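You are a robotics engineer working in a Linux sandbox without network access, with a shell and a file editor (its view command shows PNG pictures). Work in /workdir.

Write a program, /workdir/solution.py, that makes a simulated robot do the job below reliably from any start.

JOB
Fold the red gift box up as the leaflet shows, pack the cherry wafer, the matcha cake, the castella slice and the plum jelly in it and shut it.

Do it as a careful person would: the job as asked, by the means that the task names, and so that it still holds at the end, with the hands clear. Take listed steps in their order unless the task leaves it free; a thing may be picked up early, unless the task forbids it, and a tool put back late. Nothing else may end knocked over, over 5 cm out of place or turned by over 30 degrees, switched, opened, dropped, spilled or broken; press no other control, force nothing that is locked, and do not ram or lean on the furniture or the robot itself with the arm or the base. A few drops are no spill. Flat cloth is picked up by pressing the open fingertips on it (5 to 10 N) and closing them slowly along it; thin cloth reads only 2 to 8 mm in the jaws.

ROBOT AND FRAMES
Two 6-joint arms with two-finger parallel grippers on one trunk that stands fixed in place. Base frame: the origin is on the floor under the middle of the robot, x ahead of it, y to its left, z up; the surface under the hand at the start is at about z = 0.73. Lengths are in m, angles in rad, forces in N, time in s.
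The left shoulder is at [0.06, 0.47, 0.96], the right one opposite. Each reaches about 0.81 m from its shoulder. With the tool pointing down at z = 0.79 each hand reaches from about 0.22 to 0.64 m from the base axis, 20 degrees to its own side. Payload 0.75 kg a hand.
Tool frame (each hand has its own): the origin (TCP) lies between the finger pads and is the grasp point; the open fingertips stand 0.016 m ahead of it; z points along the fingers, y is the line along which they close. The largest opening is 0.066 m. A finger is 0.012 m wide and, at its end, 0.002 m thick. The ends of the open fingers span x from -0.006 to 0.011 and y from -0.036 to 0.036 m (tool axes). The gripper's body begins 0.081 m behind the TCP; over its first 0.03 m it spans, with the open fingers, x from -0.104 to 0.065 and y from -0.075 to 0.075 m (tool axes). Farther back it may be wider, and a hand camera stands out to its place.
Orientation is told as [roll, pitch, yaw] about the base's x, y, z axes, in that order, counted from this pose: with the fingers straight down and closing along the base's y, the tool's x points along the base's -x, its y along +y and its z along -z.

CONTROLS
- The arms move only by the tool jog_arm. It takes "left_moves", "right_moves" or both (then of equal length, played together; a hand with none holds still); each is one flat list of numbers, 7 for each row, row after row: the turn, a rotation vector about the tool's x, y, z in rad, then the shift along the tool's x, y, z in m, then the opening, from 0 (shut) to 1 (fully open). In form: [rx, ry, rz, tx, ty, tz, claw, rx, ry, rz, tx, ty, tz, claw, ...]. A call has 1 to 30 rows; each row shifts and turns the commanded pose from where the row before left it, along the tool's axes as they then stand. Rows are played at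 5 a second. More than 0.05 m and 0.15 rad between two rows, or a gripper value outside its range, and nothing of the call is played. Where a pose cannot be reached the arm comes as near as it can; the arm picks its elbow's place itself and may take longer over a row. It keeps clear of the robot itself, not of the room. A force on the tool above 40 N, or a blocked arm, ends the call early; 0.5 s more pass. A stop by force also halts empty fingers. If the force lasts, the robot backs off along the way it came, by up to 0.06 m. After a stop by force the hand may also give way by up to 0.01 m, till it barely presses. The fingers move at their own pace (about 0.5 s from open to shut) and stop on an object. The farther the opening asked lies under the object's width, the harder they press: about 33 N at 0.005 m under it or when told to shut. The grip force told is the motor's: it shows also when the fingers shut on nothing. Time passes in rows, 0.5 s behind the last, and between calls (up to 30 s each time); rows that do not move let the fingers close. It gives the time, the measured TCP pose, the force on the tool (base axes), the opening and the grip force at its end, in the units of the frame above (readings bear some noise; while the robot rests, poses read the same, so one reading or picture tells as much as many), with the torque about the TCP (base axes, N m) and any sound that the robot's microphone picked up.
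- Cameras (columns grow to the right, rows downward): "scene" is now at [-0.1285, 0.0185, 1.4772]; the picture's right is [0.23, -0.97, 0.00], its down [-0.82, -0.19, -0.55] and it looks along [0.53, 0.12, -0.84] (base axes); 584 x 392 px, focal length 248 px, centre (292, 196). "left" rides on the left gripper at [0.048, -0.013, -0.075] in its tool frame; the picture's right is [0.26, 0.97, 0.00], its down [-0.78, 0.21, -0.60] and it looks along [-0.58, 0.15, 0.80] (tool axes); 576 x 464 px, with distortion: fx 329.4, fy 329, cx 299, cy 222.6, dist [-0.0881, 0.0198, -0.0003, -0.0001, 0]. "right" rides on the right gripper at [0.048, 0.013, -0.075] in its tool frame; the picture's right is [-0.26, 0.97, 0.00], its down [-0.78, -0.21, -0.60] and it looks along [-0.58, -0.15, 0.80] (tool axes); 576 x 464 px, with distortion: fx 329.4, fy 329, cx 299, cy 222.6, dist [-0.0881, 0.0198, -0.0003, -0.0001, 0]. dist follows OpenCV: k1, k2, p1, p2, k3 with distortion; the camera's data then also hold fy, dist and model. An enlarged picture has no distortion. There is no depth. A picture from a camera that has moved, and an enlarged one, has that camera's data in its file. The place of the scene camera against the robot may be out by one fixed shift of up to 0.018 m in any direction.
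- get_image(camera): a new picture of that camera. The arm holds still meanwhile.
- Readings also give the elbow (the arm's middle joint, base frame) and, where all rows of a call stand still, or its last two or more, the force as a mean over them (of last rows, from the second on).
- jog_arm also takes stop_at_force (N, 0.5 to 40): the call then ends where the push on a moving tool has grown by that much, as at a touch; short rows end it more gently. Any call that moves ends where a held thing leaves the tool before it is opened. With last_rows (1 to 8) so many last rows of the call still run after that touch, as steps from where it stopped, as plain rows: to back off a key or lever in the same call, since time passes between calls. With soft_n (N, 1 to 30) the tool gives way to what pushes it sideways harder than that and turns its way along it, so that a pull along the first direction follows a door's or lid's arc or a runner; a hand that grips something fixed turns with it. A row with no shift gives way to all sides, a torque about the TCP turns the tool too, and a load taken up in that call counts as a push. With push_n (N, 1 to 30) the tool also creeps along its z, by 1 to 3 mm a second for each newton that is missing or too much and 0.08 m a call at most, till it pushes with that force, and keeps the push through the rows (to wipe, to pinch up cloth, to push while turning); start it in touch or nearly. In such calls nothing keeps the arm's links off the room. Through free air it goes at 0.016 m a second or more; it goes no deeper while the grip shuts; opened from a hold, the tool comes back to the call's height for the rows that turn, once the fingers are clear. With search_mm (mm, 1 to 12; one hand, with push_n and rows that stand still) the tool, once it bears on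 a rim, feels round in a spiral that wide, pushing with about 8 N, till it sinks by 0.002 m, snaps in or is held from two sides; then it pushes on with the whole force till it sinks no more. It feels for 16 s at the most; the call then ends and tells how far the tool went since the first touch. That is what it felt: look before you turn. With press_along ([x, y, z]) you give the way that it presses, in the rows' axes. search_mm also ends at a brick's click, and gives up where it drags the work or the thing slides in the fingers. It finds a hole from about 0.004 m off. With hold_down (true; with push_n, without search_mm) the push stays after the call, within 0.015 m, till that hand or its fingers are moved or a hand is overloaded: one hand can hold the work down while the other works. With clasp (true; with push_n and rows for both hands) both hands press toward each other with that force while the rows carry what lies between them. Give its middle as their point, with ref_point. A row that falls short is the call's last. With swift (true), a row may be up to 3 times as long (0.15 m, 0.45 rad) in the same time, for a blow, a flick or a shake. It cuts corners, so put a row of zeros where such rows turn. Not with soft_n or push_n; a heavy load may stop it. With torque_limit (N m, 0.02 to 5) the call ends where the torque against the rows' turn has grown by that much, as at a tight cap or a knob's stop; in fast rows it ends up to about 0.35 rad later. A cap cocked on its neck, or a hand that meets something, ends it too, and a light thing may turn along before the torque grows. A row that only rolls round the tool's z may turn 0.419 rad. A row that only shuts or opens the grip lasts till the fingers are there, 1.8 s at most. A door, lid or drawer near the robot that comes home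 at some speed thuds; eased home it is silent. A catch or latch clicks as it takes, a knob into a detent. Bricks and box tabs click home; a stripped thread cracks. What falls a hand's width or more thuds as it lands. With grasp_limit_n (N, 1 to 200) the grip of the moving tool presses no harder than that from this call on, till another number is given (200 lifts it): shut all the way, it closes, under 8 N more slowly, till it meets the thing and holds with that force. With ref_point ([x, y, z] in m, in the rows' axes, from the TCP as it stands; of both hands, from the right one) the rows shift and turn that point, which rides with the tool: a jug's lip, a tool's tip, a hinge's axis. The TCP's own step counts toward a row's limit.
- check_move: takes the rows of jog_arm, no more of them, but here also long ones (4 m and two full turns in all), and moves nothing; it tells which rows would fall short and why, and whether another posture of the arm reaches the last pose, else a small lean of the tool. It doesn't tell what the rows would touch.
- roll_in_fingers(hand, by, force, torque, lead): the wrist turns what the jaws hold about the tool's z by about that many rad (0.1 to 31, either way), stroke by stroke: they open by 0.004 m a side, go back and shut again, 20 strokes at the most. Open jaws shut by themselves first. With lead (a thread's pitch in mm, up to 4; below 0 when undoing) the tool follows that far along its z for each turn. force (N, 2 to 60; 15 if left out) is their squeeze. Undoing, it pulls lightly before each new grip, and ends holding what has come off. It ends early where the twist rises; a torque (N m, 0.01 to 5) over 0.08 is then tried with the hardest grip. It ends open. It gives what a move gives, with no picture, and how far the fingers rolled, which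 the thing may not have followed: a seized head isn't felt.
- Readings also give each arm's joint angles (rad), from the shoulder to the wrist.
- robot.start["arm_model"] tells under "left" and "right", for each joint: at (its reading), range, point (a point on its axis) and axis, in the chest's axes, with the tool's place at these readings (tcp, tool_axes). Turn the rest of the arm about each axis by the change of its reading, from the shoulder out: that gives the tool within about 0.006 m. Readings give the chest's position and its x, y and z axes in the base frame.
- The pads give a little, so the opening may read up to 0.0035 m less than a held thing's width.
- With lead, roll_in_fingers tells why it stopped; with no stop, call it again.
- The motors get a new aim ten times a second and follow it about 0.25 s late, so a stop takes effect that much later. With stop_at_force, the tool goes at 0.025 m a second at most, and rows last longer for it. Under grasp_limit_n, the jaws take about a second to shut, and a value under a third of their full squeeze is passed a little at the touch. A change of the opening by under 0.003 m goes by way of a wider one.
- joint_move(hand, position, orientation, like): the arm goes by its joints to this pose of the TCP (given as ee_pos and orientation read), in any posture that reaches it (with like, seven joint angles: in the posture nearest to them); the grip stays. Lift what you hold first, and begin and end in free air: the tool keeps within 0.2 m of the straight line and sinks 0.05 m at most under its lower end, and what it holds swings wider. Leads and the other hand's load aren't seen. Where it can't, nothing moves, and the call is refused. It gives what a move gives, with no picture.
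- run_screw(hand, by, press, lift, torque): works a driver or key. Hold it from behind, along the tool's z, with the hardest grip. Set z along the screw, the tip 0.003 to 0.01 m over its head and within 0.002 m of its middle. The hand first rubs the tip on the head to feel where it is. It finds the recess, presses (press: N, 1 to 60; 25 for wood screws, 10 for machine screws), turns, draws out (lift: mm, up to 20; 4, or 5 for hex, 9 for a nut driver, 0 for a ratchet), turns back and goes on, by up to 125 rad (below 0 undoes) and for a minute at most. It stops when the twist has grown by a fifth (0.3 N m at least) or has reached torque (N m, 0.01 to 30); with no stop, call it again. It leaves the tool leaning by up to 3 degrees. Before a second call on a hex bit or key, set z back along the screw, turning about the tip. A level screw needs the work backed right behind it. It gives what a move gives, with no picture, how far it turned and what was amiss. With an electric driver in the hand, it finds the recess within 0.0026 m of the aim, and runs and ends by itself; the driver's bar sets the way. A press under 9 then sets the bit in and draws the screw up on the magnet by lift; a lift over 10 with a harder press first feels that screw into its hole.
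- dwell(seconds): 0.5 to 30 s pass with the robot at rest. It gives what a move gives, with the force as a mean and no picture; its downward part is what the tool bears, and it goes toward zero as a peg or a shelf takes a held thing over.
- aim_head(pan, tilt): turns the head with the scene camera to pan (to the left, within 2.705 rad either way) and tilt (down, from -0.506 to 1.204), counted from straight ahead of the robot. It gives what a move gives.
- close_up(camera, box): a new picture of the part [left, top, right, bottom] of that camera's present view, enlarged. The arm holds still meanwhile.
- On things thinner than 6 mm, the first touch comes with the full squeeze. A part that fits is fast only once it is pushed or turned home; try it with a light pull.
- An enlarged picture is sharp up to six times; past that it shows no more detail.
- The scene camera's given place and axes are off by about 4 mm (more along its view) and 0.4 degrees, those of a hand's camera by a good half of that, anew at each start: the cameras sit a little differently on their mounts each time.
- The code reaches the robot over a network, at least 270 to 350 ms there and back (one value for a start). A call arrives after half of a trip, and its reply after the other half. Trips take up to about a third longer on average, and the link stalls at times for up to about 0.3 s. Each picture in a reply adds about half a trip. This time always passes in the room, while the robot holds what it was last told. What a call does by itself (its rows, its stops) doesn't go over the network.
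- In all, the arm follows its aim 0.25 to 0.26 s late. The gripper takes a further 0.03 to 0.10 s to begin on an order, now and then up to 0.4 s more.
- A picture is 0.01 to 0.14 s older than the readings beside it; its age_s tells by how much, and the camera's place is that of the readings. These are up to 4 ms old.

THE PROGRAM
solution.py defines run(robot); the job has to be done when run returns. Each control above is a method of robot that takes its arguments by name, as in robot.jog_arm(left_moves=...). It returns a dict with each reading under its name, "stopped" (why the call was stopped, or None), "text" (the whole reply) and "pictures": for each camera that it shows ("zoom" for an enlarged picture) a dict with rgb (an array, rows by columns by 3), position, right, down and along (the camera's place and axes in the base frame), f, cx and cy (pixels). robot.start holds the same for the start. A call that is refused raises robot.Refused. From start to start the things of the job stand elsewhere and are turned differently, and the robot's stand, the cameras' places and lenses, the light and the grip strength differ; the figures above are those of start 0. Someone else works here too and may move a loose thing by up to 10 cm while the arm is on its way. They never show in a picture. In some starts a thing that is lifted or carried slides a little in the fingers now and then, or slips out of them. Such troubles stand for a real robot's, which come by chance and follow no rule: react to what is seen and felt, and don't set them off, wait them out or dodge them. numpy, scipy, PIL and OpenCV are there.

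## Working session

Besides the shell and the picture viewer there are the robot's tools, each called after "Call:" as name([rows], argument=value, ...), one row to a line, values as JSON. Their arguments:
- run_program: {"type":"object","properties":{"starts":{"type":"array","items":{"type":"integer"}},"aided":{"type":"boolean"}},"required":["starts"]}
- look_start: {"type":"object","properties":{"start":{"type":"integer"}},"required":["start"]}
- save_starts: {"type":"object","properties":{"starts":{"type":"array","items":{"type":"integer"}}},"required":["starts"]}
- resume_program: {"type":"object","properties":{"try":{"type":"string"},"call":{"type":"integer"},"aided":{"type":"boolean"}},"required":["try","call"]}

Start 0 reads:
t: 0.0
left_ee_pos: [0.2803, 0.0724, 1.0525]
left_orientation: [0.019, 0.011, -0.005]
left_ft_force: [0.3, 0.3, 0.3]
left_wrist_torque: [0.02, 0.05, -0.01]
left_width: 0.066
left_gripper_force: 0.0
left_joint angles: [1.065, 0.358, 0.0, 1.107, 0.0, 1.7, 1.059]
left_elbow: [0.1379, 0.328, 1.2211]
right_ee_pos: [0.3238, -0.1402, 0.9921]
right_orientation: [-0.018, 0.012, 0.005]
right_ft_force: [-0.7, 0.6, -0.2]
right_wrist_torque: [0.01, -0.03, -0.02]
right_width: 0.0661
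right_gripper_force: 0.2
right_joint angles: [0.897, 0.243, 0.0, 1.478, -0.002, 1.442, 0.892]
right_elbow: [0.1415, -0.3669, 1.2347]
chest position: [-0.0001, -0.0001, 0.96]
chest axes: [[1.0, 0.0, 0.0], [0.0, 1.0, 0.0], [0.0, 0.0, 1.0]]
head pan, tilt: [0.23, 0.993]
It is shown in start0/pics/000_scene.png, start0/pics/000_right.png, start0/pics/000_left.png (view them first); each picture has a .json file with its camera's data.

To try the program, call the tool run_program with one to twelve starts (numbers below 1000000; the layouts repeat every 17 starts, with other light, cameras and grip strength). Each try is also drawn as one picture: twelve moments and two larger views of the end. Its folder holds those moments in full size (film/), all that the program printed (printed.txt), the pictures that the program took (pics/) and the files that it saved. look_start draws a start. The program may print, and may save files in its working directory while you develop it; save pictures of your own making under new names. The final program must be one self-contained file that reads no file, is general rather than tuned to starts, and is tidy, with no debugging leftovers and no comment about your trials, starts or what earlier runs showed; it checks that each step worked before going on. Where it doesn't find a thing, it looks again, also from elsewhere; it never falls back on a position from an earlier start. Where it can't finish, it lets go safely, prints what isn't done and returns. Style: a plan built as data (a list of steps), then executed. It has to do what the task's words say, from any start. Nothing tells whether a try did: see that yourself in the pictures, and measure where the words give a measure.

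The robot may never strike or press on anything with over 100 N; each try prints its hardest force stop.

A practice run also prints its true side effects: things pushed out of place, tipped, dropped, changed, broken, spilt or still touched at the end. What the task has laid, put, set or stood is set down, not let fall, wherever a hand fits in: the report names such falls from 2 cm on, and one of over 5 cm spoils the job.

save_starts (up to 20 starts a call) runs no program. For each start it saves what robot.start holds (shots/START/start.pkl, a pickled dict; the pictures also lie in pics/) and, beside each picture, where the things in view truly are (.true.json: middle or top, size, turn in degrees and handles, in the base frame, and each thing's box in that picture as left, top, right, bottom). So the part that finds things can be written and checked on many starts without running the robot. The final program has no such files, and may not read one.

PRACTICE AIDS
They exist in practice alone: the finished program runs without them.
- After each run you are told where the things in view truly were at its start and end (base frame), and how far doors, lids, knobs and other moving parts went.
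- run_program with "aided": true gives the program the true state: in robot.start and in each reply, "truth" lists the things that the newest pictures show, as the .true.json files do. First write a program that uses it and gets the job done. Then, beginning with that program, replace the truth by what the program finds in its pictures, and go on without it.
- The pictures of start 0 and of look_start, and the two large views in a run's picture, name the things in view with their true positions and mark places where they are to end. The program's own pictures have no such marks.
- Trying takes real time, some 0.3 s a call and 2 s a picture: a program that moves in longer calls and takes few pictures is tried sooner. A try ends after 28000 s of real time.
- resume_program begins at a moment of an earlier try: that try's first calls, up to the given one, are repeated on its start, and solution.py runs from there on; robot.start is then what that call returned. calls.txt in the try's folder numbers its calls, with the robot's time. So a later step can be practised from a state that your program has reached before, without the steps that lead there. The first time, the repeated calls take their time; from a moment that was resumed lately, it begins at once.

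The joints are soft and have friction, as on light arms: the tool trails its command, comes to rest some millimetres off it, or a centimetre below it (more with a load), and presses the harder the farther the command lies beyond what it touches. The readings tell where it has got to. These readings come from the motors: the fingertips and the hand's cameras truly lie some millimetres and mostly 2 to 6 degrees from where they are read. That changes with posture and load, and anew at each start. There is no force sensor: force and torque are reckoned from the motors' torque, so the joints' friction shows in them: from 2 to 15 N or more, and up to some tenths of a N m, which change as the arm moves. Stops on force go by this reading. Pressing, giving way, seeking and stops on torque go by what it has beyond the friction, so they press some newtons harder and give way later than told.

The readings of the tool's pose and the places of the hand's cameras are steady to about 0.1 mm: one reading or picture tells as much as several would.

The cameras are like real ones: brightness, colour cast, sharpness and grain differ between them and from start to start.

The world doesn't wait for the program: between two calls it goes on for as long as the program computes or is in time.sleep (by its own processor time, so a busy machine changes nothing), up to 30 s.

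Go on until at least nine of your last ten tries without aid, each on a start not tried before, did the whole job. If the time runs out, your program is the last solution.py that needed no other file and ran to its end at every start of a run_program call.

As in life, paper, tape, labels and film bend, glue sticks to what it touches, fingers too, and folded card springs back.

```bash
cd /workdir; ls -laR . | head -60; cat start0/pics/*.json
```

```text
.:
total 16
drwxr-xr-x  4 agent agent 4096 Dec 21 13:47 .
drwxr-xr-x 22 root  root  4096 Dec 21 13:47 ..
drwxr-xr-x  2 agent agent 4096 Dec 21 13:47 pics
drwxr-xr-x  3 agent agent 4096 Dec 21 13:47 start0

./pics:
total 8
drwxr-xr-x 2 agent agent 4096 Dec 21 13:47 .
drwxr-xr-x 4 agent agent 4096 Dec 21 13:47 ..

./start0:
total 12
drwxr-xr-x 3 agent agent 4096 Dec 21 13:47 .
drwxr-xr-x 4 agent agent 4096 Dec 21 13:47 ..
drwxr-xr-x 2 agent agent 4096 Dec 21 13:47 pics

./start0/pics:
total 1032
drwxr-xr-x 2 agent agent   4096 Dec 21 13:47 .
drwxr-xr-x 3 agent agent   4096 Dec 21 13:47 ..
-rw-r--r-- 1 agent agent    277 Jan  1  1970 000_left.json
-rw-r--r-- 1 agent agent 352807 Jan  1  1970 000_left.png
-rw-r--r-- 1 agent agent    279 Jan  1  1970 000_right.json
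-rw-r--r-- 1 agent agent 335334 Jan  1  1970 000_right.png
-rw-r--r-- 1 agent agent    198 Jan  1  1970 000_scene.json
-rw-r--r-- 1 agent agent 340545 Jan  1  1970 000_scene.png
{"position": [0.2333, 0.0579, 1.1268], "right": [-0.2513, 0.9677, 0.0224], "down": [0.7826, 0.1894, 0.593], "along": [0.5695, 0.1665, -0.8049], "f": 329.4, "cx": 299.0, "cy": 222.6, "fy": 329.0, "dist": [-0.0881, 0.0198, -0.0003, -0.0001, 0], "model": "radial", "age_s": 0.039}{"position": [0.2764, -0.1265, 1.0686], "right": [0.251, 0.9678, -0.0193], "down": [0.7831, -0.1913, 0.5917], "along": [0.569, -0.1637, -0.8059], "f": 329.4, "cx": 299.0, "cy": 222.6, "fy": 329.0, "dist": [-0.0881, 0.0198, -0.0003, -0.0001, 0], "model": "radial", "age_s": 0.044}{"position": [-0.1285, 0.0185, 1.4772], "right": [0.2285, -0.9735, 0.0], "down": [-0.8153, -0.1914, -0.5465], "along": [0.532, 0.1249, -0.8375], "f": 247.8, "cx": 292.0, "cy": 196.0, "age_s": 0.032}
```

View /workdir/start0/pics/000_scene.png

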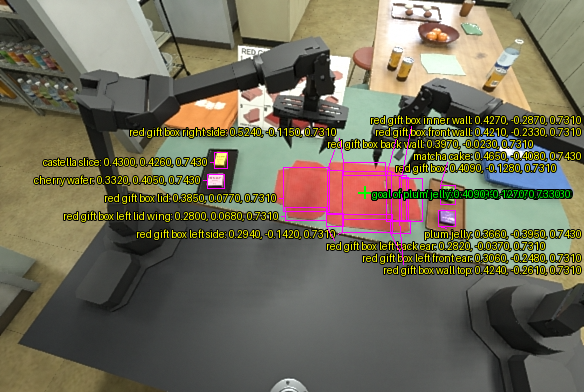

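View /workdir/start0/pics/000_right.png

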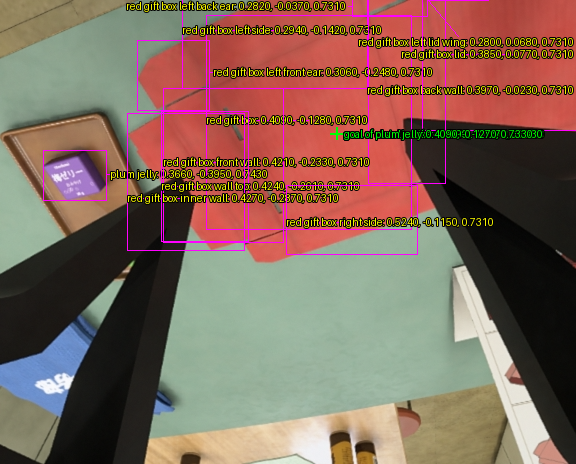

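View /workdir/start0/pics/000_left.png

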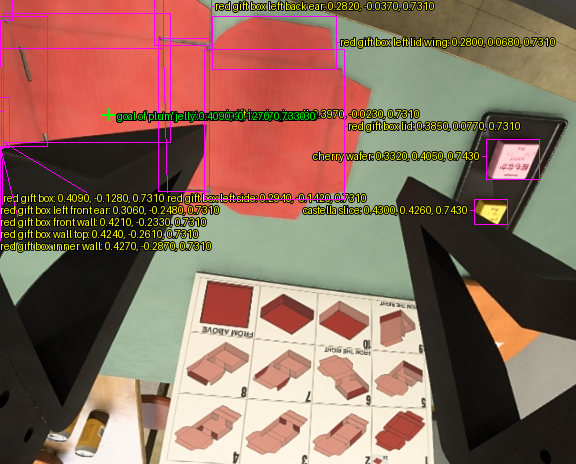

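Call:
save_starts(starts=[0,1,2,3,4,5,6,7,8,9,10,11,12,13,14,15,16])

```text
shots/0: start.pkl, pics/000_scene.true.json, pics/000_right.true.json, pics/000_left.true.json
shots/1: start.pkl, pics/000_scene.true.json, pics/000_right.true.json, pics/000_left.true.json
shots/2: start.pkl, pics/000_scene.true.json, pics/000_right.true.json, pics/000_left.true.json
shots/3: start.pkl, pics/000_scene.true.json, pics/000_right.true.json, pics/000_left.true.json
shots/4: start.pkl, pics/000_scene.true.json, pics/000_right.true.json, pics/000_left.true.json
shots/5: start.pkl, pics/000_scene.true.json, pics/000_right.true.json, pics/000_left.true.json
shots/6: start.pkl, pics/000_scene.true.json, pics/000_right.true.json, pics/000_left.true.json
shots/7: start.pkl, pics/000_scene.true.json, pics/000_right.true.json, pics/000_left.true.json
shots/8: start.pkl, pics/000_scene.true.json, pics/000_right.true.json, pics/000_left.true.json
shots/9: start.pkl, pics/000_scene.true.json, pics/000_right.true.json, pics/000_left.true.json
shots/10: start.pkl, pics/000_scene.true.json, pics/000_right.true.json, pics/000_left.true.json
shots/11: start.pkl, pics/000_scene.true.json, pics/000_right.true.json, pics/000_left.true.json
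shots/12: start.pkl, pics/000_scene.true.json, pics/000_right.true.json, pics/000_left.true.json
shots/13: start.pkl, pics/000_scene.true.json, pics/000_right.true.json, pics/000_left.true.json
shots/14: start.pkl, pics/000_scene.true.json, pics/000_right.true.json, pics/000_left.true.json
shots/15: start.pkl, pics/000_scene.true.json, pics/000_right.true.json, pics/000_left.true.json
shots/16: start.pkl, pics/000_scene.true.json, pics/000_right.true.json, pics/000_left.true.json
```

```bash
cd /workdir; nproc; free -g; python3 -c "import numpy, scipy, cv2, PIL; print(numpy.__version__, scipy.__version__, cv2.__version__, PIL.__version__)"; python3 --version; pip list 2>/dev/null | head -50
```

```text
2
               total        used        free      shared  buff/cache   available
Mem:               3           0           3           0           0           3
Swap:              0           0           0
2.3.5 1.16.1 4.12.0 12.3.0
Python 3.13.15
```

```bash
cd /workdir; cat shots/0/pics/000_scene.true.json; echo; cat shots/0/pics/000_left.true.json; echo; python3 -c "
import pickle
d=pickle.load(open('shots/0/start.pkl','rb'))
for k,v in d.items():
    if k=='pictures':
        for c,p in v.items(): print(c,{kk:(vv.shape if hasattr(vv,'shape') and vv.ndim>1 else vv) for kk,vv in p.items()})
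    else: print(k,repr(v))
"
```

```text
{"time_s": 0.0, "things": [{"name": "red gift box", "centre": [0.409, -0.128, 0.731], "size": [0.183, 0.163, 0.003], "yaw": 7.0, "tilt": 0, "foot_top_z": [0.73, 0.733], "box": [342, 171, 391, 219]}, {"name": "cherry wafer", "centre": [0.332, 0.405, 0.743], "size": [0.052, 0.052, 0.019], "yaw": -75.0, "tilt": 0, "foot_top_z": [0.734, 0.753], "box": [207, 174, 224, 188]}, {"name": "red gift box inside", "top": [0.409, -0.127, 0.733], "size": [0.156, 0.126], "yaw": 7.0}, {"name": "matcha cake", "centre": [0.465, -0.408, 0.743], "size": [0.04, 0.06, 0.019], "yaw": 78.0, "tilt": 0, "foot_top_z": [0.734, 0.753], "box": [440, 185, 455, 204]}, {"name": "castella slice", "centre": [0.43, 0.426, 0.743], "size": [0.038, 0.062, 0.019], "yaw": -80.0, "tilt": 0, "foot_top_z": [0.734, 0.753], "box": [214, 152, 227, 168]}, {"name": "plum jelly", "centre": [0.366, -0.395, 0.743], "size": [0.046, 0.046, 0.019], "yaw": 87.0, "tilt": 0, "foot_top_z": [0.734, 0.753], "box": [438, 210, 455, 226]}, {"name": "red gift box left side", "centre": [0.294, -0.142, 0.731], "moves": "turns", "axis": [-0.11, 0.99, 0.0], "pivot": [0.318, -0.139, 0.731], "now": 0.0, "shut_open": [90.0, 0.0], "box": [342, 214, 392, 232]}, {"name": "red gift box left back ear", "centre": [0.282, -0.037, 0.731], "handles": [[0.289, -0.016, 0.731]], "moves": "turns", "axis": [0.99, 0.11, 0.0], "pivot": [0.285, -0.064, 0.731], "now": 0.0, "shut_open": [90.0, 0.0], "box": [326, 213, 343, 226]}, {"name": "red gift box left front ear", "centre": [0.306, -0.248, 0.731], "handles": [[0.319, -0.27, 0.731]], "moves": "turns", "axis": [-0.99, -0.11, 0.0], "pivot": [0.302, -0.219, 0.731], "now": -0.0, "shut_open": [90.0, 0.0], "box": [390, 220, 410, 233]}, {"name": "red gift box back wall", "centre":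 [0.397, -0.023, 0.731], "moves": "turns", "axis": [0.99, 0.11, 0.0], "pivot": [0.4, -0.047, 0.731], "now": -0.0, "shut_open": [90.0, 0.0], "box": [327, 170, 342, 214]}, {"name": "red gift box front wall", "centre": [0.421, -0.233, 0.731], "moves": "turns", "axis": [-0.99, -0.11, 0.0], "pivot": [0.418, -0.209, 0.731], "now": -0.0, "shut_open": [90.0, 0.0], "box": [386, 175, 406, 221]}, {"name": "red gift box wall top", "centre": [0.424, -0.261, 0.731], "moves": "turns", "axis": [-0.99, -0.11, 0.0], "pivot": [0.424, -0.257, 0.731], "now": -0.0, "shut_open": [90.0, 0.0], "box": [399, 177, 408, 220]}, {"name": "red gift box left lid wing", "centre": [0.28, 0.068, 0.731], "handles": [[0.266, 0.077, 0.731]], "moves": "turns", "axis": [-0.11, 0.99, 0.0], "pivot": [0.299, 0.067, 0.731], "now": 0.0, "shut_open": [90.0, 0.0], "box": [285, 207, 326, 220]}, {"name": "red gift box inner wall", "centre": [0.427, -0.287, 0.731], "handles": [[0.429, -0.303, 0.731]], "moves": "turns", "axis": [-0.99, -0.11, 0.0], "pivot": [0.424, -0.264, 0.731], "now": -0.0, "shut_open": [90.0, 0.0], "box": [401, 178, 422, 221]}, {"name": "red gift box right side", "centre": [0.524, -0.115, 0.731], "moves": "turns", "axis": [0.11, -0.99, 0.0], "pivot": [0.5, -0.118, 0.731], "now": 0.0, "shut_open": [90.0, 0.0], "box": [343, 162, 385, 175]}, {"name": "red gift box lid", "centre": [0.385, 0.077, 0.731], "moves": "turns", "axis": [0.99, 0.11, 0.0], "pivot": [0.394, 0.0, 0.731], "now": 0.0, "shut_open": [90.0, 0.0], "box": [283, 167, 329, 211]}]}
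{"time_s": 0.0, "things": [{"name": "red gift box", "centre": [0.409, -0.128, 0.731], "size": [0.183, 0.163, 0.003], "yaw": 7.0, "tilt": 0, "foot_top_z": [0.73, 0.733], "box": [3, 13, 170, 142]}, {"name": "cherry wafer", "centre": [0.332, 0.405, 0.743], "size": [0.052, 0.052, 0.019], "yaw": -75.0, "tilt": 0, "foot_top_z": [0.734, 0.753], "box": [486, 139, 539, 179]}, {"name": "red gift box inside", "top": [0.409, -0.127, 0.733], "size": [0.156, 0.126], "yaw": 7.0}, {"name": "matcha cake", "centre": [0.465, -0.408, 0.743], "size": [0.04, 0.06, 0.019], "yaw": 78.0, "tilt": 0, "foot_top_z": [0.734, 0.753]}, {"name": "castella slice", "centre": [0.43, 0.426, 0.743], "size": [0.038, 0.062, 0.019], "yaw": -80.0, "tilt": 0, "foot_top_z": [0.734, 0.753], "box": [474, 199, 507, 224]}, {"name": "plum jelly", "centre": [0.366, -0.395, 0.743], "size": [0.046, 0.046, 0.019], "yaw": 87.0, "tilt": 0, "foot_top_z": [0.734, 0.753]}, {"name": "red gift box left side", "centre": [0.294, -0.142, 0.731], "moves": "turns", "axis": [-0.11, 0.99, 0.0], "pivot": [0.318, -0.139, 0.731], "now": 0.0, "shut_open": [90.0, 0.0], "box": [-4, -29, 163, 48]}, {"name": "red gift box left back ear", "centre": [0.282, -0.037, 0.731], "handles": [[0.289, -0.016, 0.731]], "moves": "turns", "axis": [0.99, 0.11, 0.0], "pivot": [0.285, -0.064, 0.731], "now": 0.0, "shut_open": [90.0, 0.0], "box": [154, -11, 211, 45]}, {"name": "red gift box left front ear", "centre": [0.306, -0.248, 0.731], "handles": [[0.319, -0.27, 0.731]], "moves": "turns", "axis": [-0.99, -0.11, 0.0], "pivot": [0.302, -0.219, 0.731], "now": -0.0, "shut_open": [90.0, 0.0], "box": [-7, -21, 12, 20]}, {"name": "red gift box back wall", "centre": [0.397, -0.023, 0.731], "moves": "turns", "axis": [0.99, 0.11, 0.0], "pivot": [0.4, -0.047, 0.731], "now":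 -0.0, "shut_open": [90.0, 0.0], "box": [158, 38, 209, 191]}, {"name": "red gift box front wall", "centre": [0.421, -0.233, 0.731], "moves": "turns", "axis": [-0.99, -0.11, 0.0], "pivot": [0.418, -0.209, 0.731], "now": -0.0, "shut_open": [90.0, 0.0], "box": [-12, 16, 47, 146]}, {"name": "red gift box wall top", "centre": [0.424, -0.261, 0.731], "moves": "turns", "axis": [-0.99, -0.11, 0.0], "pivot": [0.424, -0.257, 0.731], "now": -0.0, "shut_open": [90.0, 0.0], "box": [-12, 97, 9, 147]}, {"name": "red gift box left lid wing", "centre": [0.28, 0.068, 0.731], "handles": [[0.266, 0.077, 0.731]], "moves": "turns", "axis": [-0.11, 0.99, 0.0], "pivot": [0.299, 0.067, 0.731], "now": 0.0, "shut_open": [90.0, 0.0], "box": [212, 16, 336, 69]}, {"name": "red gift box inner wall", "centre": [0.427, -0.287, 0.731], "handles": [[0.429, -0.303, 0.731]], "moves": "turns", "axis": [-0.99, -0.11, 0.0], "pivot": [0.424, -0.264, 0.731], "now": -0.0, "shut_open": [90.0, 0.0], "box": [-12, 111, 3, 148]}, {"name": "red gift box right side", "centre": [0.524, -0.115, 0.731], "moves": "turns", "axis": [0.11, -0.99, 0.0], "pivot": [0.5, -0.118, 0.731], "now": 0.0, "shut_open": [90.0, 0.0]}, {"name": "red gift box lid", "centre": [0.385, 0.077, 0.731], "moves": "turns", "axis": [0.99, 0.11, 0.0], "pivot": [0.394, 0.0, 0.731], "now": 0.0, "shut_open": [90.0, 0.0], "box": [204, 49, 344, 199]}]}
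stopped None
text 't: 0.0\nleft_ee_pos: [0.2803, 0.0724, 1.0525]\nleft_orientation: [0.019, 0.011, -0.005]\nleft_ft_force: [0.3, 0.3, 0.3]\nleft_wrist_torque: [0.02, 0.05, -0.01]\nleft_width: 0.066\nleft_gripper_force: 0.0\nleft_joint angles: [1.065, 0.358, 0.0, 1.107, 0.0, 1.7, 1.059]\nleft_elbow: [0.1379, 0.328, 1.2211]\nright_ee_pos: [0.3238, -0.1402, 0.9921]\nright_orientation: [-0.018, 0.012, 0.005]\nright_ft_force: [-0.7, 0.6, -0.2]\nright_wrist_torque: [0.01, -0.03, -0.02]\nright_width: 0.0661\nright_gripper_force: 0.2\nright_joint angles: [0.897, 0.243, 0.0, 1.478, -0.002, 1.442, 0.892]\nright_elbow: [0.1415, -0.3669, 1.2347]\nchest position: [-0.0001, -0.0001, 0.96]\nchest axes: [[1.0, 0.0, 0.0], [0.0, 1.0, 0.0], [0.0, 0.0, 1.0]]\nhead pan, tilt: [0.23, 0.993]'
t 0.0
left_ee_pos [0.2803, 0.0724, 1.0525]
left_orientation [0.019, 0.011, -0.005]
left_ft_force [0.3, 0.3, 0.3]
left_wrist_torque [0.02, 0.05, -0.01]
left_width 0.066
left_gripper_force 0.0
left_joint angles [1.065, 0.358, 0.0, 1.107, 0.0, 1.7, 1.059]
left_elbow [0.1379, 0.328, 1.2211]
right_ee_pos [0.3238, -0.1402, 0.9921]
right_orientation [-0.018, 0.012, 0.005]
right_ft_force [-0.7, 0.6, -0.2]
right_wrist_torque [0.01, -0.03, -0.02]
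right_width 0.0661
right_gripper_force 0.2
right_joint angles [0.897, 0.243, 0.0, 1.478, -0.002, 1.442, 0.892]
right_elbow [0.1415, -0.3669, 1.2347]
chest position [-0.0001, -0.0001, 0.96]
chest axes [[1.0, 0.0, 0.0], [0.0, 1.0, 0.0], [0.0, 0.0, 1.0]]
head pan, tilt [0.23, 0.993]
scene {'position': array([-0.1285,  0.0185,  1.4772]), 'right': array([ 0.2285, -0.9735,  0.    ]), 'down': array([-0.8153, -0.1914, -0.5465]), 'along': array([ 0.532 ,  0.1249, -0.8375]), 'f': 247.8, 'cx': 292.0, 'cy': 196.0, 'age_s': 0.032, 'rgb': (392, 584, 3)}
right {'position': array([ 0.2764, -0.1265,  1.0686]), 'right': array([ 0.251 ,  0.9678, -0.0193]), 'down': array([ 0.7831, -0.1913,  0.5917]), 'along': array([ 0.569 , -0.1637, -0.8059]), 'f': 329.4, 'cx': 299.0, 'cy': 222.6, 'fy': 329.0, 'dist': array([-0.0881,  0.0198, -0.0003, -0.0001,  0.    ]), 'model': 'radial', 'age_s': 0.044, 'rgb': (464, 576, 3)}
left {'position': array([0.2333, 0.0579, 1.1268]), 'right': array([-0.2513,  0.9677,  0.0224]), 'down': array([0.7826, 0.1894, 0.593 ]), 'along': array([ 0.5695,  0.1665, -0.8049]), 'f': 329.4, 'cx': 299.0, 'cy': 222.6, 'fy': 329.0, 'dist': array([-0.0881,  0.0198, -0.0003, -0.0001,  0.    ]), 'model': 'radial', 'age_s': 0.039, 'rgb': (464, 576, 3)}
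arm_model {'left': {'at': [1.06517, 0.35797, 0.0, 1.10584, 0.00017, 1.7003, 1.05959], 'range': [[-3.05433, 3.05433], [-1.81514, 1.22173], [0.0, 0.0], [0.03491, 3.10669], [-3.05433, 3.05433], [-1.8326, 2.19911], [-3.05433, 3.05433]], 'point': [[0.06, 0.47, -0.048], [0.06, 0.47, 0.0], [0.06, 0.47, 0.0], [0.1379, 0.3292, 0.2601], [0.2343, 0.1552, 0.2814], [0.2824, 0.0683, 0.2921], [0.2813, 0.0703, 0.1874]], 'axis': [[0.0, 0.0, -1.0], [0.8749, 0.4843, 0.0], [0.0, 0.0, 0.0], [0.8749, 0.4843, 0.0], [-0.4816, 0.8699, -0.1066], [0.8749, 0.4843, -0.0001], [0.011, -0.0197, 0.9997]], 'slides': [False, False, False, False, False, False, False], 'tcp': [0.2803, 0.0722, 0.0924], 'tool_axes': [[-0.9999, 0.0048, 0.0103], [0.005, 0.9998, 0.0197], [-0.0102, 0.0197, -0.9998]]}, 'right': {'at': [0.89692, 0.24295, 0.0, 1.47829, -0.00157, 1.44164, 0.89151], 'range': [[-3.05433, 3.05433], [-1.81514, 1.22173], [0.0, 0.0], [0.03491, 3.10669], [-3.05433, 3.05433], [-1.8326, 2.19911], [-3.05433, 3.05433]], 'point': [[0.06, -0.47, -0.0481], [0.06, -0.47, 0.0], [0.06, -0.47, 0.0], [0.1411, -0.3684, 0.2769], [0.2645, -0.2139, 0.2469], [0.3262, -0.1367, 0.2319], [0.3249, -0.1385, 0.1272]], 'axis': [[0.0, 0.0, 1.0], [-0.7814, 0.624, 0.0], [0.0, 0.0, 0.0], [-0.7814, 0.624, 0.0], [0.6169, 0.7726, -0.1499], [-0.7816, 0.6238, -0.0015], [-0.0121, -0.0176, -0.9998]], 'slides': [False, False, False, False, False, False, False], 'tcp': [0.3238, -0.1402, 0.0322], 'tool_axes': [[-0.9999, -0.0048, 0.0114], [-0.005, 0.9998, -0.0176], [-0.0113, -0.0176, -0.9998]]}}
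```

```bash
cd /workdir; python3 -c "
from PIL import Image
ims=[Image.open(f'shots/{i}/pics/000_scene.png') for i in range(17)]
for part,rng in enumerate([range(0,9),range(9,17)]):
    W=Image.new('RGB',(584*3,392*3))
    for j,i in enumerate(rng): W.paste(ims[i],((j%3)*584,(j//3)*392))
    W.save(f'pics/all{part}.png')
"
```

```text
(no output)
```

View /workdir/pics/all0.png

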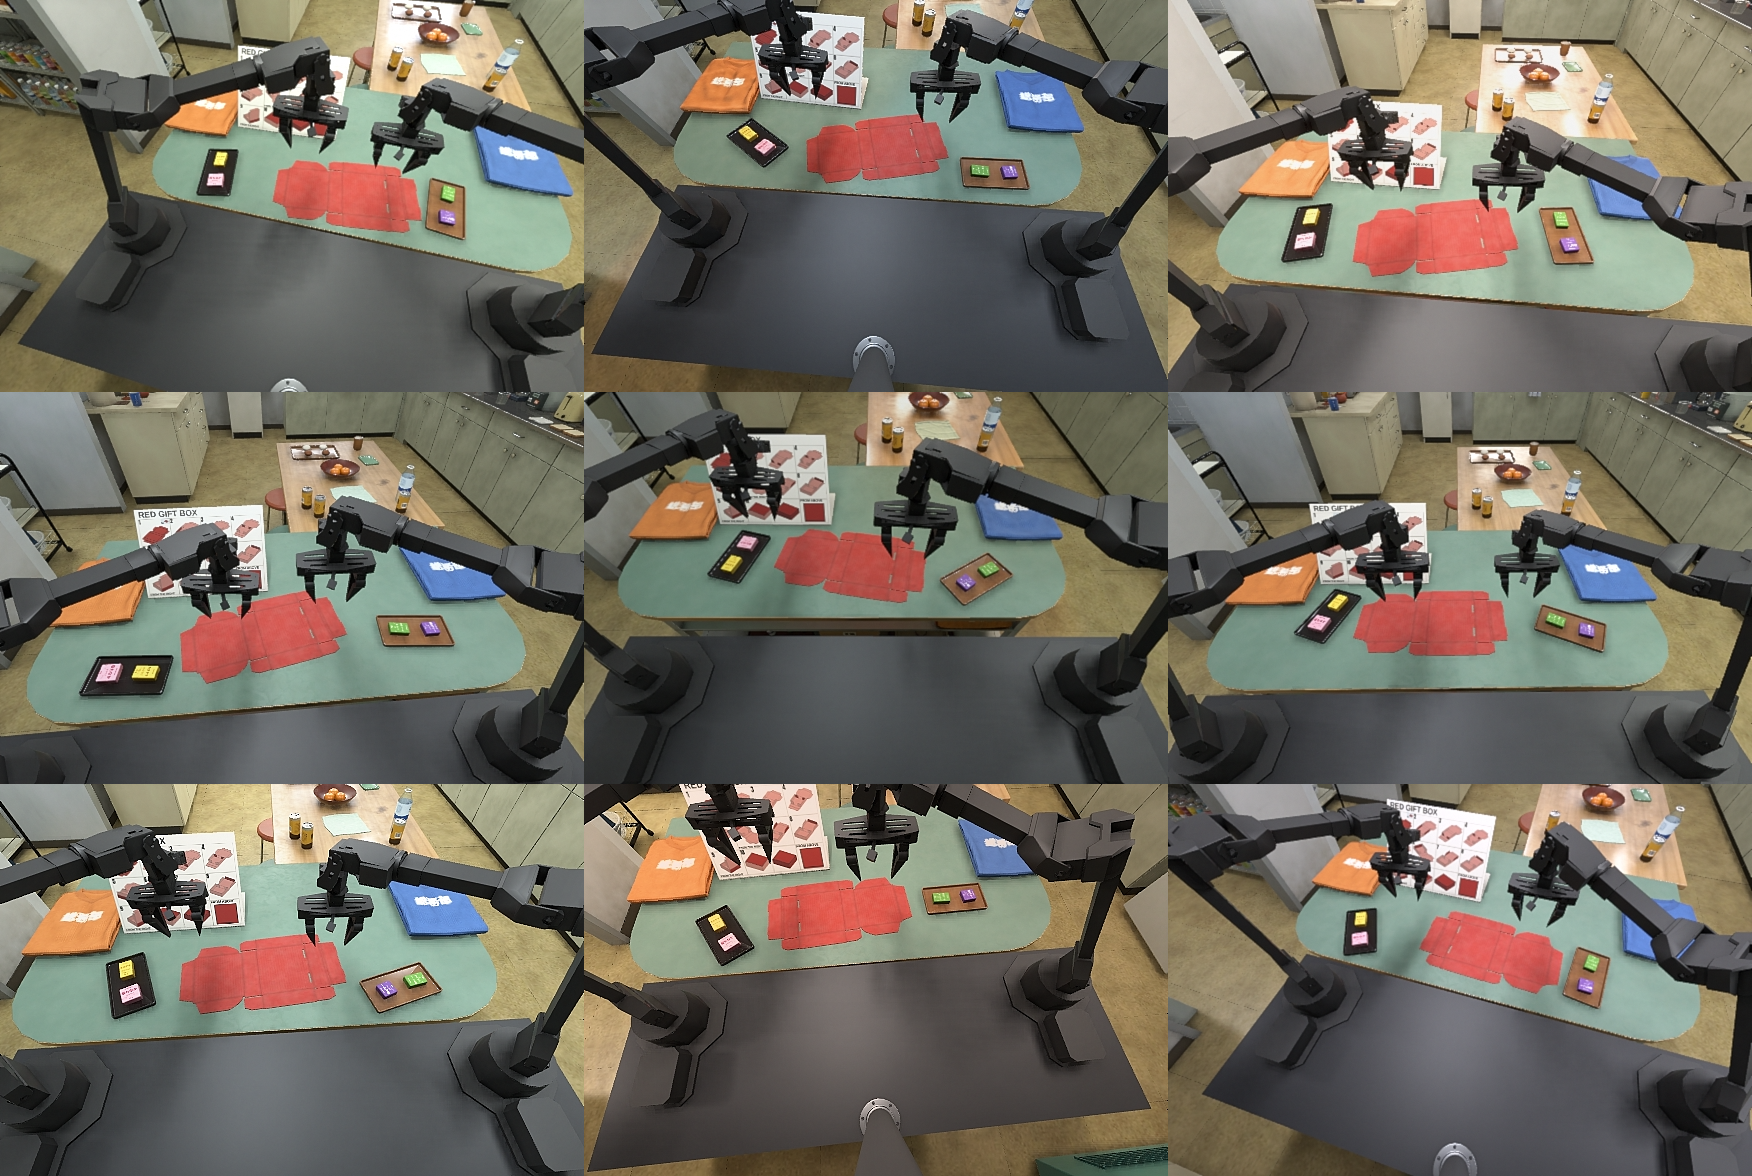

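```bash
cd /workdir; python3 -c "
import json,pickle
for i in range(17):
    T={t['name']:t for t in json.load(open(f'shots/{i}/pics/000_scene.true.json'))['things']}
    d=pickle.load(open(f'shots/{i}/start.pkl','rb'))
    b=T['red gift box']
    print(i,b['centre'],b['size'],b['yaw'],'lid',T.get('red gift box lid',{}).get('centre'), d['left_ee_pos'],d['right_ee_pos'],d['head pan, tilt'])
    for n in ['cherry wafer','matcha cake','castella slice','plum jelly']:
        if n in T: print('     ',n,T[n]['centre'],T[n]['size'],T[n]['yaw'])
    print('     ',[n for n in T if 'red gift' not in n and n not in ['cherry wafer','matcha cake','castella slice','plum jelly']])
"
```

```text
0 [0.409, -0.128, 0.731] [0.183, 0.163, 0.003] 7.0 lid [0.385, 0.077, 0.731] [0.2803, 0.0724, 1.0525] [0.3238, -0.1402, 0.9921] [0.23, 0.993]
      cherry wafer [0.332, 0.405, 0.743] [0.052, 0.052, 0.019] -75.0
      matcha cake [0.465, -0.408, 0.743] [0.04, 0.06, 0.019] 78.0
      castella slice [0.43, 0.426, 0.743] [0.038, 0.062, 0.019] -80.0
      plum jelly [0.366, -0.395, 0.743] [0.046, 0.046, 0.019] 87.0
      []
1 [0.452, -0.024, 0.731] [0.183, 0.163, 0.003] 13.0 lid [0.407, 0.177, 0.731] [0.3802, 0.2286, 1.015] [0.3352, -0.1081, 0.996] [0.079, 1.098]
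      cherry wafer [0.396, 0.444, 0.743] [0.052, 0.052, 0.019] -32.0
      matcha cake [0.349, -0.32, 0.743] [0.04, 0.06, 0.019] 177.0
      castella slice [0.454, 0.525, 0.743] [0.038, 0.062, 0.019] -37.0
      plum jelly [0.351, -0.42, 0.743] [0.046, 0.046, 0.019] -174.0
      []
2 [0.453, 0.073, 0.731] [0.183, 0.163, 0.003] 12.0 lid [0.412, 0.275, 0.731] [0.3521, 0.2262, 1.037] [0.3481, -0.0505, 0.9887] [0.084, 0.801]
      cherry wafer [0.369, 0.541, 0.743] [0.052, 0.052, 0.019] -73.0
      matcha cake [0.522, -0.266, 0.743] [0.04, 0.06, 0.019] 92.0
      castella slice [0.465, 0.565, 0.743] [0.038, 0.062, 0.019] -78.0
      plum jelly [0.422, -0.277, 0.743] [0.046, 0.046, 0.019] 101.0
      []
3 [0.495, -0.038, 0.731] [0.183, 0.163, 0.003] 12.0 lid [0.452, 0.164, 0.731] [0.3378, 0.1037, 0.998] [0.3272, -0.1317, 1.0402] [-0.091, 0.773]
      cherry wafer [0.364, 0.458, 0.743] [0.052, 0.052, 0.019] 179.0
      matcha cake [0.445, -0.398, 0.743] [0.04, 0.06, 0.019] 171.0
      castella slice [0.357, 0.359, 0.743] [0.038, 0.062, 0.019] 174.0
      plum jelly [0.437, -0.497, 0.743] [0.046, 0.046, 0.019] -180.0
      []
4 [0.496, 0.012, 0.731] [0.183, 0.163, 0.003] -10.0 lid [0.531, 0.215, 0.731] [0.4129, 0.272, 1.0229] [0.2783, -0.077, 1.041] [-0.002, 0.956]
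      cherry wafer [0.578, 0.45, 0.743] [0.052, 0.052, 0.019] 77.0
      matcha cake [0.46, -0.378, 0.743] [0.04, 0.06, 0.019] 28.0
      castella slice [0.481, 0.478, 0.743] [0.038, 0.062, 0.019] 72.0
      plum jelly [0.407, -0.293, 0.743] [0.046, 0.046, 0.019] 37.0
      ['black sweets tray']
5 [0.482, 0.017, 0.731] [0.183, 0.163, 0.003] 0.0 lid None [0.3302, 0.1264, 1.0227] [0.3827, -0.1651, 0.972] [-0.005, 0.789]
      cherry wafer [0.461, 0.462, 0.743] [0.052, 0.052, 0.019] -107.0
      matcha cake [0.464, -0.337, 0.743] [0.04, 0.06, 0.019] 151.0
      castella slice [0.555, 0.428, 0.743] [0.038, 0.062, 0.019] -112.0
      plum jelly [0.422, -0.428, 0.743] [0.046, 0.046, 0.019] 160.0
      ['brown sweets tray']
6 [0.454, -0.016, 0.731] [0.183, 0.163, 0.003] 5.0 lid [0.434, 0.19, 0.731] [0.3608, 0.2101, 1.0103] [0.3309, -0.1218, 0.9889] [-0.058, 0.941]
      cherry wafer [0.376, 0.439, 0.743] [0.052, 0.052, 0.019] -66.0
      matcha cake [0.369, -0.412, 0.743] [0.04, 0.06, 0.019] 13.0
      castella slice [0.469, 0.476, 0.743] [0.038, 0.062, 0.019] -71.0
      plum jelly [0.341, -0.316, 0.743] [0.046, 0.046, 0.019] 22.0
      []
7 [0.454, 0.147, 0.731] [0.183, 0.163, 0.003] -176.0 lid [0.468, -0.059, 0.731] [0.3509, 0.2269, 1.0623] [0.285, -0.0408, 1.0589] [-0.096, 1.162]
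      cherry wafer [0.346, 0.446, 0.743] [0.052, 0.052, 0.019] -55.0
      matcha cake [0.466, -0.293, 0.743] [0.04, 0.06, 0.019] 177.0
      castella slice [0.431, 0.498, 0.743] [0.038, 0.062, 0.019] -60.0
      plum jelly [0.468, -0.393, 0.743] [0.046, 0.046, 0.019] -174.0
      []
8 [0.443, 0.129, 0.731] [0.183, 0.163, 0.003] 177.0 lid [0.433, -0.077, 0.731] [0.3691, 0.3187, 0.9833] [0.3496, -0.0383, 1.011] [0.29, 1.047]
      cherry wafer [0.333, 0.535, 0.743] [0.052, 0.052, 0.019] -61.0
      matcha cake [0.47, -0.29, 0.743] [0.04, 0.06, 0.019] 77.0
      castella slice [0.423, 0.578, 0.743] [0.038, 0.062, 0.019] -66.0
      plum jelly [0.371, -0.274, 0.743] [0.046, 0.046, 0.019] 86.0
      []
9 [0.469, -0.018, 0.731] [0.183, 0.163, 0.003] -158.0 lid [0.545, -0.21, 0.731] [0.3454, 0.0732, 1.0148] [0.3597, -0.2124, 1.0389] [-0.241, 0.84]
      cherry wafer [0.405, 0.279, 0.743] [0.052, 0.052, 0.019] -22.0
      matcha cake [0.345, -0.562, 0.743] [0.04, 0.06, 0.019] -15.0
      castella slice [0.447, 0.37, 0.743] [0.038, 0.062, 0.019] -27.0
      plum jelly [0.364, -0.464, 0.743] [0.046, 0.046, 0.019] -6.0
      []
10 [0.446, -0.025, 0.731] [0.183, 0.163, 0.003] -3.0 lid [0.458, 0.181, 0.731] [0.3632, 0.2075, 1.0493] [0.3211, -0.1471, 1.0243] [-0.07, 0.798]
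      cherry wafer [0.512, 0.417, 0.743] [0.052, 0.052, 0.019] 68.0
      matcha cake [0.345, -0.326, 0.743] [0.04, 0.06, 0.019] -107.0
      castella slice [0.422, 0.459, 0.743] [0.038, 0.062, 0.019] 63.0
      plum jelly [0.443, -0.348, 0.743] [0.046, 0.046, 0.019] -98.0
      ['brown sweets tray']
11 [0.451, 0.027, 0.732] [0.183, 0.163, 0.003] 175.0 lid [0.432, -0.179, 0.732] [0.329, 0.1297, 0.9827] [0.3353, -0.1095, 1.0341] [-0.009, 0.812]
      cherry wafer [0.449, 0.45, 0.743] [0.052, 0.052, 0.019] -114.0
      matcha cake [0.41, -0.464, 0.743] [0.04, 0.06, 0.019] 18.0
      castella slice [0.539, 0.405, 0.743] [0.038, 0.062, 0.019] -119.0
      plum jelly [0.372, -0.371, 0.743] [0.046, 0.046, 0.019] 27.0
      []
12 [0.454, -0.01, 0.731] [0.183, 0.163, 0.003] 10.0 lid [0.417, 0.193, 0.731] [0.4418, 0.2474, 0.9638] [0.2809, -0.0619, 0.934] [0.209, 0.862]
      cherry wafer [0.411, 0.48, 0.743] [0.052, 0.052, 0.019] -1.0
      matcha cake [0.373, -0.308, 0.743] [0.04, 0.06, 0.019] -133.0
      castella slice [0.418, 0.579, 0.743] [0.038, 0.062, 0.019] -6.0
      plum jelly [0.45, -0.372, 0.743] [0.046, 0.046, 0.019] -124.0
      []
13 [0.396, 0.076, 0.731] [0.183, 0.163, 0.003] 147.0 lid [0.283, -0.097, 0.731] [0.363, 0.2075, 1.0502] [0.3908, -0.1439, 0.962] [0.08, 0.89]
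      cherry wafer [0.387, 0.398, 0.743] [0.052, 0.052, 0.019] -44.0
      matcha cake [0.35, -0.353, 0.743] [0.04, 0.06, 0.019] -117.0
      castella slice [0.46, 0.467, 0.743] [0.038, 0.062, 0.019] -49.0
      plum jelly [0.442, -0.392, 0.743] [0.046, 0.046, 0.019] -108.0
      ['brown sweets tray']
14 [0.451, 0.02, 0.731] [0.183, 0.163, 0.003] -15.0 lid [0.504, 0.219, 0.731] [0.3587, 0.2145, 1.0292] [0.3766, -0.1797, 0.987] [0.019, 1.08]
      cherry wafer [0.365, 0.398, 0.743] [0.052, 0.052, 0.019] -49.0
      matcha cake [0.386, -0.332, 0.743] [0.04, 0.06, 0.019] -157.0
      castella slice [0.444, 0.459, 0.743] [0.038, 0.062, 0.019] -54.0
      plum jelly [0.431, -0.421, 0.743] [0.046, 0.046, 0.019] -148.0
      ['brown sweets tray']
15 [0.447, -0.081, 0.731] [0.183, 0.163, 0.003] -2.0 lid [0.453, 0.125, 0.731] [0.3351, 0.1114, 1.0074] [0.3138, -0.1627, 1.0548] [-0.155, 0.806]
      cherry wafer [0.467, 0.34, 0.743] [0.052, 0.052, 0.019] -72.0
      matcha cake [0.51, -0.421, 0.743] [0.04, 0.06, 0.019] -89.0
      castella slice [0.563, 0.366, 0.743] [0.038, 0.062, 0.019] -77.0
      plum jelly [0.61, -0.411, 0.743] [0.046, 0.046, 0.019] -80.0
      []
16 [0.454, -0.033, 0.731] [0.183, 0.163, 0.003] -2.0 lid None [0.337, 0.1062, 1.0307] [0.382, -0.1665, 0.9636] [0.162, 1.026]
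      cherry wafer [0.415, 0.379, 0.743] [0.052, 0.052, 0.019] 87.0
      matcha cake [0.459, -0.363, 0.743] [0.04, 0.06, 0.019] -79.0
      castella slice [0.315, 0.39, 0.743] [0.038, 0.062, 0.019] 82.0
      plum jelly [0.555, -0.337, 0.743] [0.046, 0.046, 0.019] -70.0
      ['brown sweets tray']
```

```bash
cd /workdir; cat > solution.py <<'E'
import numpy as np
def run(robot):
    r=robot.start
    r=robot.joint_move(hand='left',position=[0.3,0.55,1.0],orientation=[0,0,0])
    print(r['text'])
    r=robot.joint_move(hand='right',position=[0.3,-0.5,1.0],orientation=[0,0,0])
    print(r['text'])
    r=robot.aim_head(pan=0.2,tilt=0.7)
    print(r['text'],r['pictures'].keys())
    r=robot.get_image(camera='scene')
    p=r['pictures']['scene']
    def px(X):
        d=np.array(X)-p['position']
        return p['cx']+p['f']*d@p['right']/(d@p['along']),p['cy']+p['f']*d@p['down']/(d@p['along'])
    u,v=px([0.78,0.3,0.88]);print(u,v)
    robot.close_up(camera='scene',box=[int(u-90),int(v-60),int(u+90),int(v+60)])
    for du in (-45,0,45):
        for dv in(-25,25):
            robot.close_up(camera='scene',box=[int(u+du-45),int(v+dv-30),int(u+du+45),int(v+dv+30)])
    r=robot.aim_head(pan=0.1,tilt=0.95)
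    r=robot.get_image(camera='scene')
    p=r['pictures']['scene']
    u,v=px([0.45,0.08,0.73]);print(u,v)
    r=robot.close_up(camera='scene',box=[int(u-90),int(v-60),int(u+90),int(v+60)])
    print(r['text'])
    print({k:v for k,v in r['pictures']['zoom'].items() if k!='rgb'})
    for t in r.get('truth',[]): print(t)
E
```

```text
(no output)
```

Call:
run_program(starts=[6], aided=true)

```text
start 6: the program ran to its end; ended at 13 s after 14 calls; force stops 0; side effects: none; picture: runs/002_start6/film.png
truly, at the start (base frame, m): red gift box middle [0.454, -0.016, 0.731], turned 5.0 degrees; cherry wafer middle [0.376, 0.439, 0.743], turned -66.0 degrees; red gift box inside top [0.454, -0.014, 0.733], turned 5.0 degrees; matcha cake middle [0.369, -0.412, 0.743], turned 13.0 degrees; castella slice middle [0.469, 0.476, 0.743], turned -71.0 degrees; plum jelly middle [0.341, -0.316, 0.743], turned 22.0 degrees; red gift box left front ear middle [0.349, -0.134, 0.731], turned to -0.0 degrees (shut 90.0, open 0.0); red gift box left side middle [0.339, -0.027, 0.731], turned to 0.0 degrees (shut 90.0, open 0.0); red gift box left lid wing middle [0.329, 0.183, 0.731], turned to 0.0 degrees (shut 90.0, open 0.0); red gift box front wall middle [0.464, -0.121, 0.731], turned to -0.0 degrees (shut 90.0, open 0.0); red gift box lid middle [0.434, 0.19, 0.731], turned to 0.0 degrees (shut 90.0, open 0.0); red gift box wall top middle [0.466, -0.148, 0.731], turned to -0.0 degrees (shut 90.0, open 0.0); red gift box inner wall middle [0.469, -0.175, 0.731], turned to 0.0 degrees (shut 90.0, open 0.0); red gift box lid flap middle [0.425, 0.285, 0.731], turned to 0.0 degrees (shut 90.0, open 0.0); red gift box left back ear middle [0.329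, 0.078, 0.731], turned to 0.0 degrees (shut 90.0, open 0.0); red gift box back wall middle [0.444, 0.09, 0.731], turned to -0.0 degrees (shut 90.0, open 0.0)
truly, at the end (base frame, m): red gift box middle [0.454, -0.016, 0.731], turned 5.0 degrees; cherry wafer middle [0.376, 0.439, 0.743], turned -66.0 degrees; red gift box inside top [0.454, -0.014, 0.733], turned 5.0 degrees; matcha cake middle [0.369, -0.412, 0.743], turned 13.0 degrees; castella slice middle [0.469, 0.476, 0.743], turned -71.0 degrees; plum jelly middle [0.341, -0.316, 0.743], turned 22.0 degrees; brown sweets tray middle [0.355, -0.364, 0.737], turned 17.0 degrees; black sweets tray middle [0.423, 0.458, 0.737], turned -69.0 degrees; red gift box lid flap middle [0.425, 0.285, 0.731], turned to 0.0 degrees (shut 90.0, open 0.0)
truly, parts that move: red gift box left front ear turns from 90 (shut) to 0 (open) degrees: -0 at the start, -0 to -0 on the way, -0 at the end; red gift box left side turns from 90 (shut) to 0 (open) degrees: 0 at the start, 0 to 0 on the way, 0 at the end; red gift box left lid wing turns from 90 (shut) to 0 (open) degrees: 0 at the start, 0 to 0 on the way, 0 at the end; red gift box front wall turns from 90 (shut) to 0 (open) degrees: -0 at the start, -0 to -0 on the way, -0 at the end; red gift box lid turns from 90 (shut) to 0 (open) degrees: 0 at the start, 0 to 0 on the way, 0 at the end; red gift box wall top turns from 90 (shut) to 0 (open) degrees: -0 at the start, -0 to -0 on the way, -0 at the end; red gift box inner wall turns from 90 (shut) to 0 (open) degrees: 0 at the start, 0 to 0 on the way, 0 at the end; red gift box lid flap turns from 90 (shut) to 0 (open) degrees: 0 at the start, 0 to 0 on the way, 0 at the end
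 [0.0001, 1.0, 0.0], [0.0, 0.0, 1.0]]
head pan, tilt: [-0.058, 0.941]
t: 5.9
left_ee_pos: [0.2997, 0.549, 0.9955]
left_orientation: [-0.005, 0.017, 0.0]
left_ft_force: [4.3, 1.3, 1.0]
left_wrist_torque: [-0.07, 0.07, 0.06]
left_width: 0.0661
left_gripper_force: 0.0
left_joint angles: [-0.318, -0.314, 0.0, 2.115, 0.0, 1.36, -0.318]
left_elbow: [0.0251, 0.4599, 1.26]
right_ee_pos: [0.3002, -0.4992, 0.9966]
right_orientation: [0.0, 0.016, 0.004]
right_ft_force: [4.2, 0.0, 1.4]
right_wrist_torque: [-0.04, 0.09, -0.05]
right_width: 0.066
right_gripper_force: 0.1
right_joint angles: [-0.12, -0.353, 0.0, 2.145, -0.002, 1.365, -0.124]
right_elbow: [0.011, -0.4625, 1.2601]
chest position: [-0.0, -0.0001, 0.9601]
chest axes: [[1.0, 0.0, 0.0], [0.0, 1.0, 0.0], [0.0, 0.0, 1.0]]
head pan, tilt: [0.201, 0.7] dict_keys([])
266.3965580248333 164.25067779905118
287.5676188554258 185.37650349100315
3.24 times; it has an f, cx and cy of its own
{'position': array([-0.1236,  0.0083,  1.4806]), 'right': array([ 0.0994, -0.995 ,  0.    ]), 'down': array([-0.8099, -0.0809, -0.5809]), 'along': array([ 0.578 ,  0.0577, -0.814 ]), 'f': 950.3, 'cx': 308.2, 'cy': 231.7, 'age_s': 0.035}
{'name': 'red gift box', 'centre': [0.454, -0.016, 0.731], 'size': [0.183, 0.163, 0.003], 'yaw': 5.0, 'tilt': 0, 'foot_top_z': [0.73, 0.733]}
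{'name': 'cherry wafer', 'centre': [0.376, 0.439, 0.743], 'size': [0.052, 0.052, 0.019], 'yaw': -66.0, 'tilt': 0, 'foot_top_z': [0.734, 0.753]}
{'name': 'red gift box inside', 'top': [0.454, -0.014, 0.733], 'size': [0.156, 0.126], 'yaw': 5.0}
{'name': 'matcha cake', 'centre': [0.369, -0.412, 0.743], 'size': [0.04, 0.06, 0.019], 'yaw': 13.0, 'tilt': 0, 'foot_top_z': [0.734, 0.753]}
{'name': 'castella slice', 'centre': [0.469, 0.476, 0.743], 'size': [0.038, 0.062, 0.019], 'yaw': -71.0, 'tilt': 0, 'foot_top_z': [0.734, 0.753]}
{'name': 'plum jelly', 'centre': [0.341, -0.316, 0.743], 'size': [0.046, 0.046, 0.019], 'yaw': 22.0, 'tilt': 0, 'foot_top_z': [0.734, 0.753]}
{'name': 'brown sweets tray', 'centre': [0.355, -0.364, 0.737], 'size': [0.12, 0.22, 0.014], 'yaw': 17.0, 'tilt': 0, 'foot_top_z': [0.73, 0.744]}
{'name': 'black sweets tray', 'centre': [0.423, 0.458, 0.737], 'size': [0.12, 0.22, 0.014], 'yaw': -69.0, 'tilt': 0, 'foot_top_z': [0.73, 0.744]}
{'name': 'red gift box lid flap', 'centre': [0.425, 0.285, 0.731], 'handles': [[0.424, 0.297, 0.731]], 'moves': 'turns', 'axis': [1.0, 0.09, 0.0], 'pivot': [0.427, 0.266, 0.731], 'now': 0.0, 'shut_open': [90.0, 0.0]}
```

```bash
cd /workdir; ls -R runs/002_start6; cat runs/002_start6/calls.txt; head -30 runs/002_start6/printed.txt
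```

```text
runs/002_start6:
calls.txt
film
film.png
pics
printed.txt
solution.py

runs/002_start6/film:
00_0s.png
01_0s.png
02_6s.png
03_6s.png
04_6s.png
05_6s.png
06_12s.png
07_12s.png
08_12s.png
09_12s.png
10_13s.png
11_13s.png

runs/002_start6/pics:
000_left.json
000_left.png
000_right.json
000_right.png
000_scene.json
000_scene.png
005_scene.json
005_scene.png
006_zoom.json
006_zoom.png
007_zoom.json
007_zoom.png
008_zoom.json
008_zoom.png
009_zoom.json
009_zoom.png
010_zoom.json
010_zoom.png
011_zoom.json
011_zoom.png
012_zoom.json
012_zoom.png
015_scene.json
015_scene.png
016_zoom.json
016_zoom.png
1 2.1 s joint_move
2 4.4 s joint_move
3 5.9 s aim_head
4 6.2 s get_image
5 6.8 s close_up
6 7.3 s close_up
7 7.8 s close_up
8 8.2 s close_up
9 8.8 s close_up
10 9.3 s close_up
11 9.8 s close_up
12 11.4 s aim_head
13 11.8 s get_image
14 12.3 s close_up
t: 2.1
left_ee_pos: [0.3003, 0.5485, 0.9959]
left_orientation: [-0.007, 0.017, 0.002]
left_ft_force: [5.4, 0.7, 1.7]
left_wrist_torque: [-0.05, 0.03, 0.09]
left_width: 0.0661
left_gripper_force: 0.1
left_joint angles: [-0.316, -0.312, 0.0, 2.112, 0.0, 1.361, -0.316]
left_elbow: [0.0251, 0.4599, 1.26]
right_ee_pos: [0.3313, -0.1221, 0.9889]
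right_orientation: [-0.019, 0.012, 0.005]
right_ft_force: [-0.2, -1.1, -0.3]
right_wrist_torque: [0.02, 0.08, 0.01]
right_width: 0.066
right_gripper_force: 0.0
right_joint angles: [0.909, 0.311, 0.0, 1.391, -0.002, 1.464, 0.904]
right_elbow: [0.1512, -0.3575, 1.2297]
chest position: [-0.0, -0.0001, 0.9601]
chest axes: [[1.0, 0.0001, 0.0], [-0.0001, 1.0, 0.0], [0.0, 0.0, 1.0]]
head pan, tilt: [-0.058, 0.941]
t: 4.4
left_ee_pos: [0.2999, 0.549, 0.9956]
left_orientation: [-0.005, 0.017, 0.0]
left_ft_force: [4.1, 1.0, 2.0]
left_wrist_torque: [-0.03, 0.05, 0.08]
left_width: 0.0661
left_gripper_force: 0.1
left_joint angles: [-0.318, -0.314, 0.0, 2.114, 0.0, 1.36, -0.318]
left_elbow: [0.0251, 0.4599, 1.26]
right_ee_pos: [0.3005, -0.4993, 0.9969]
```

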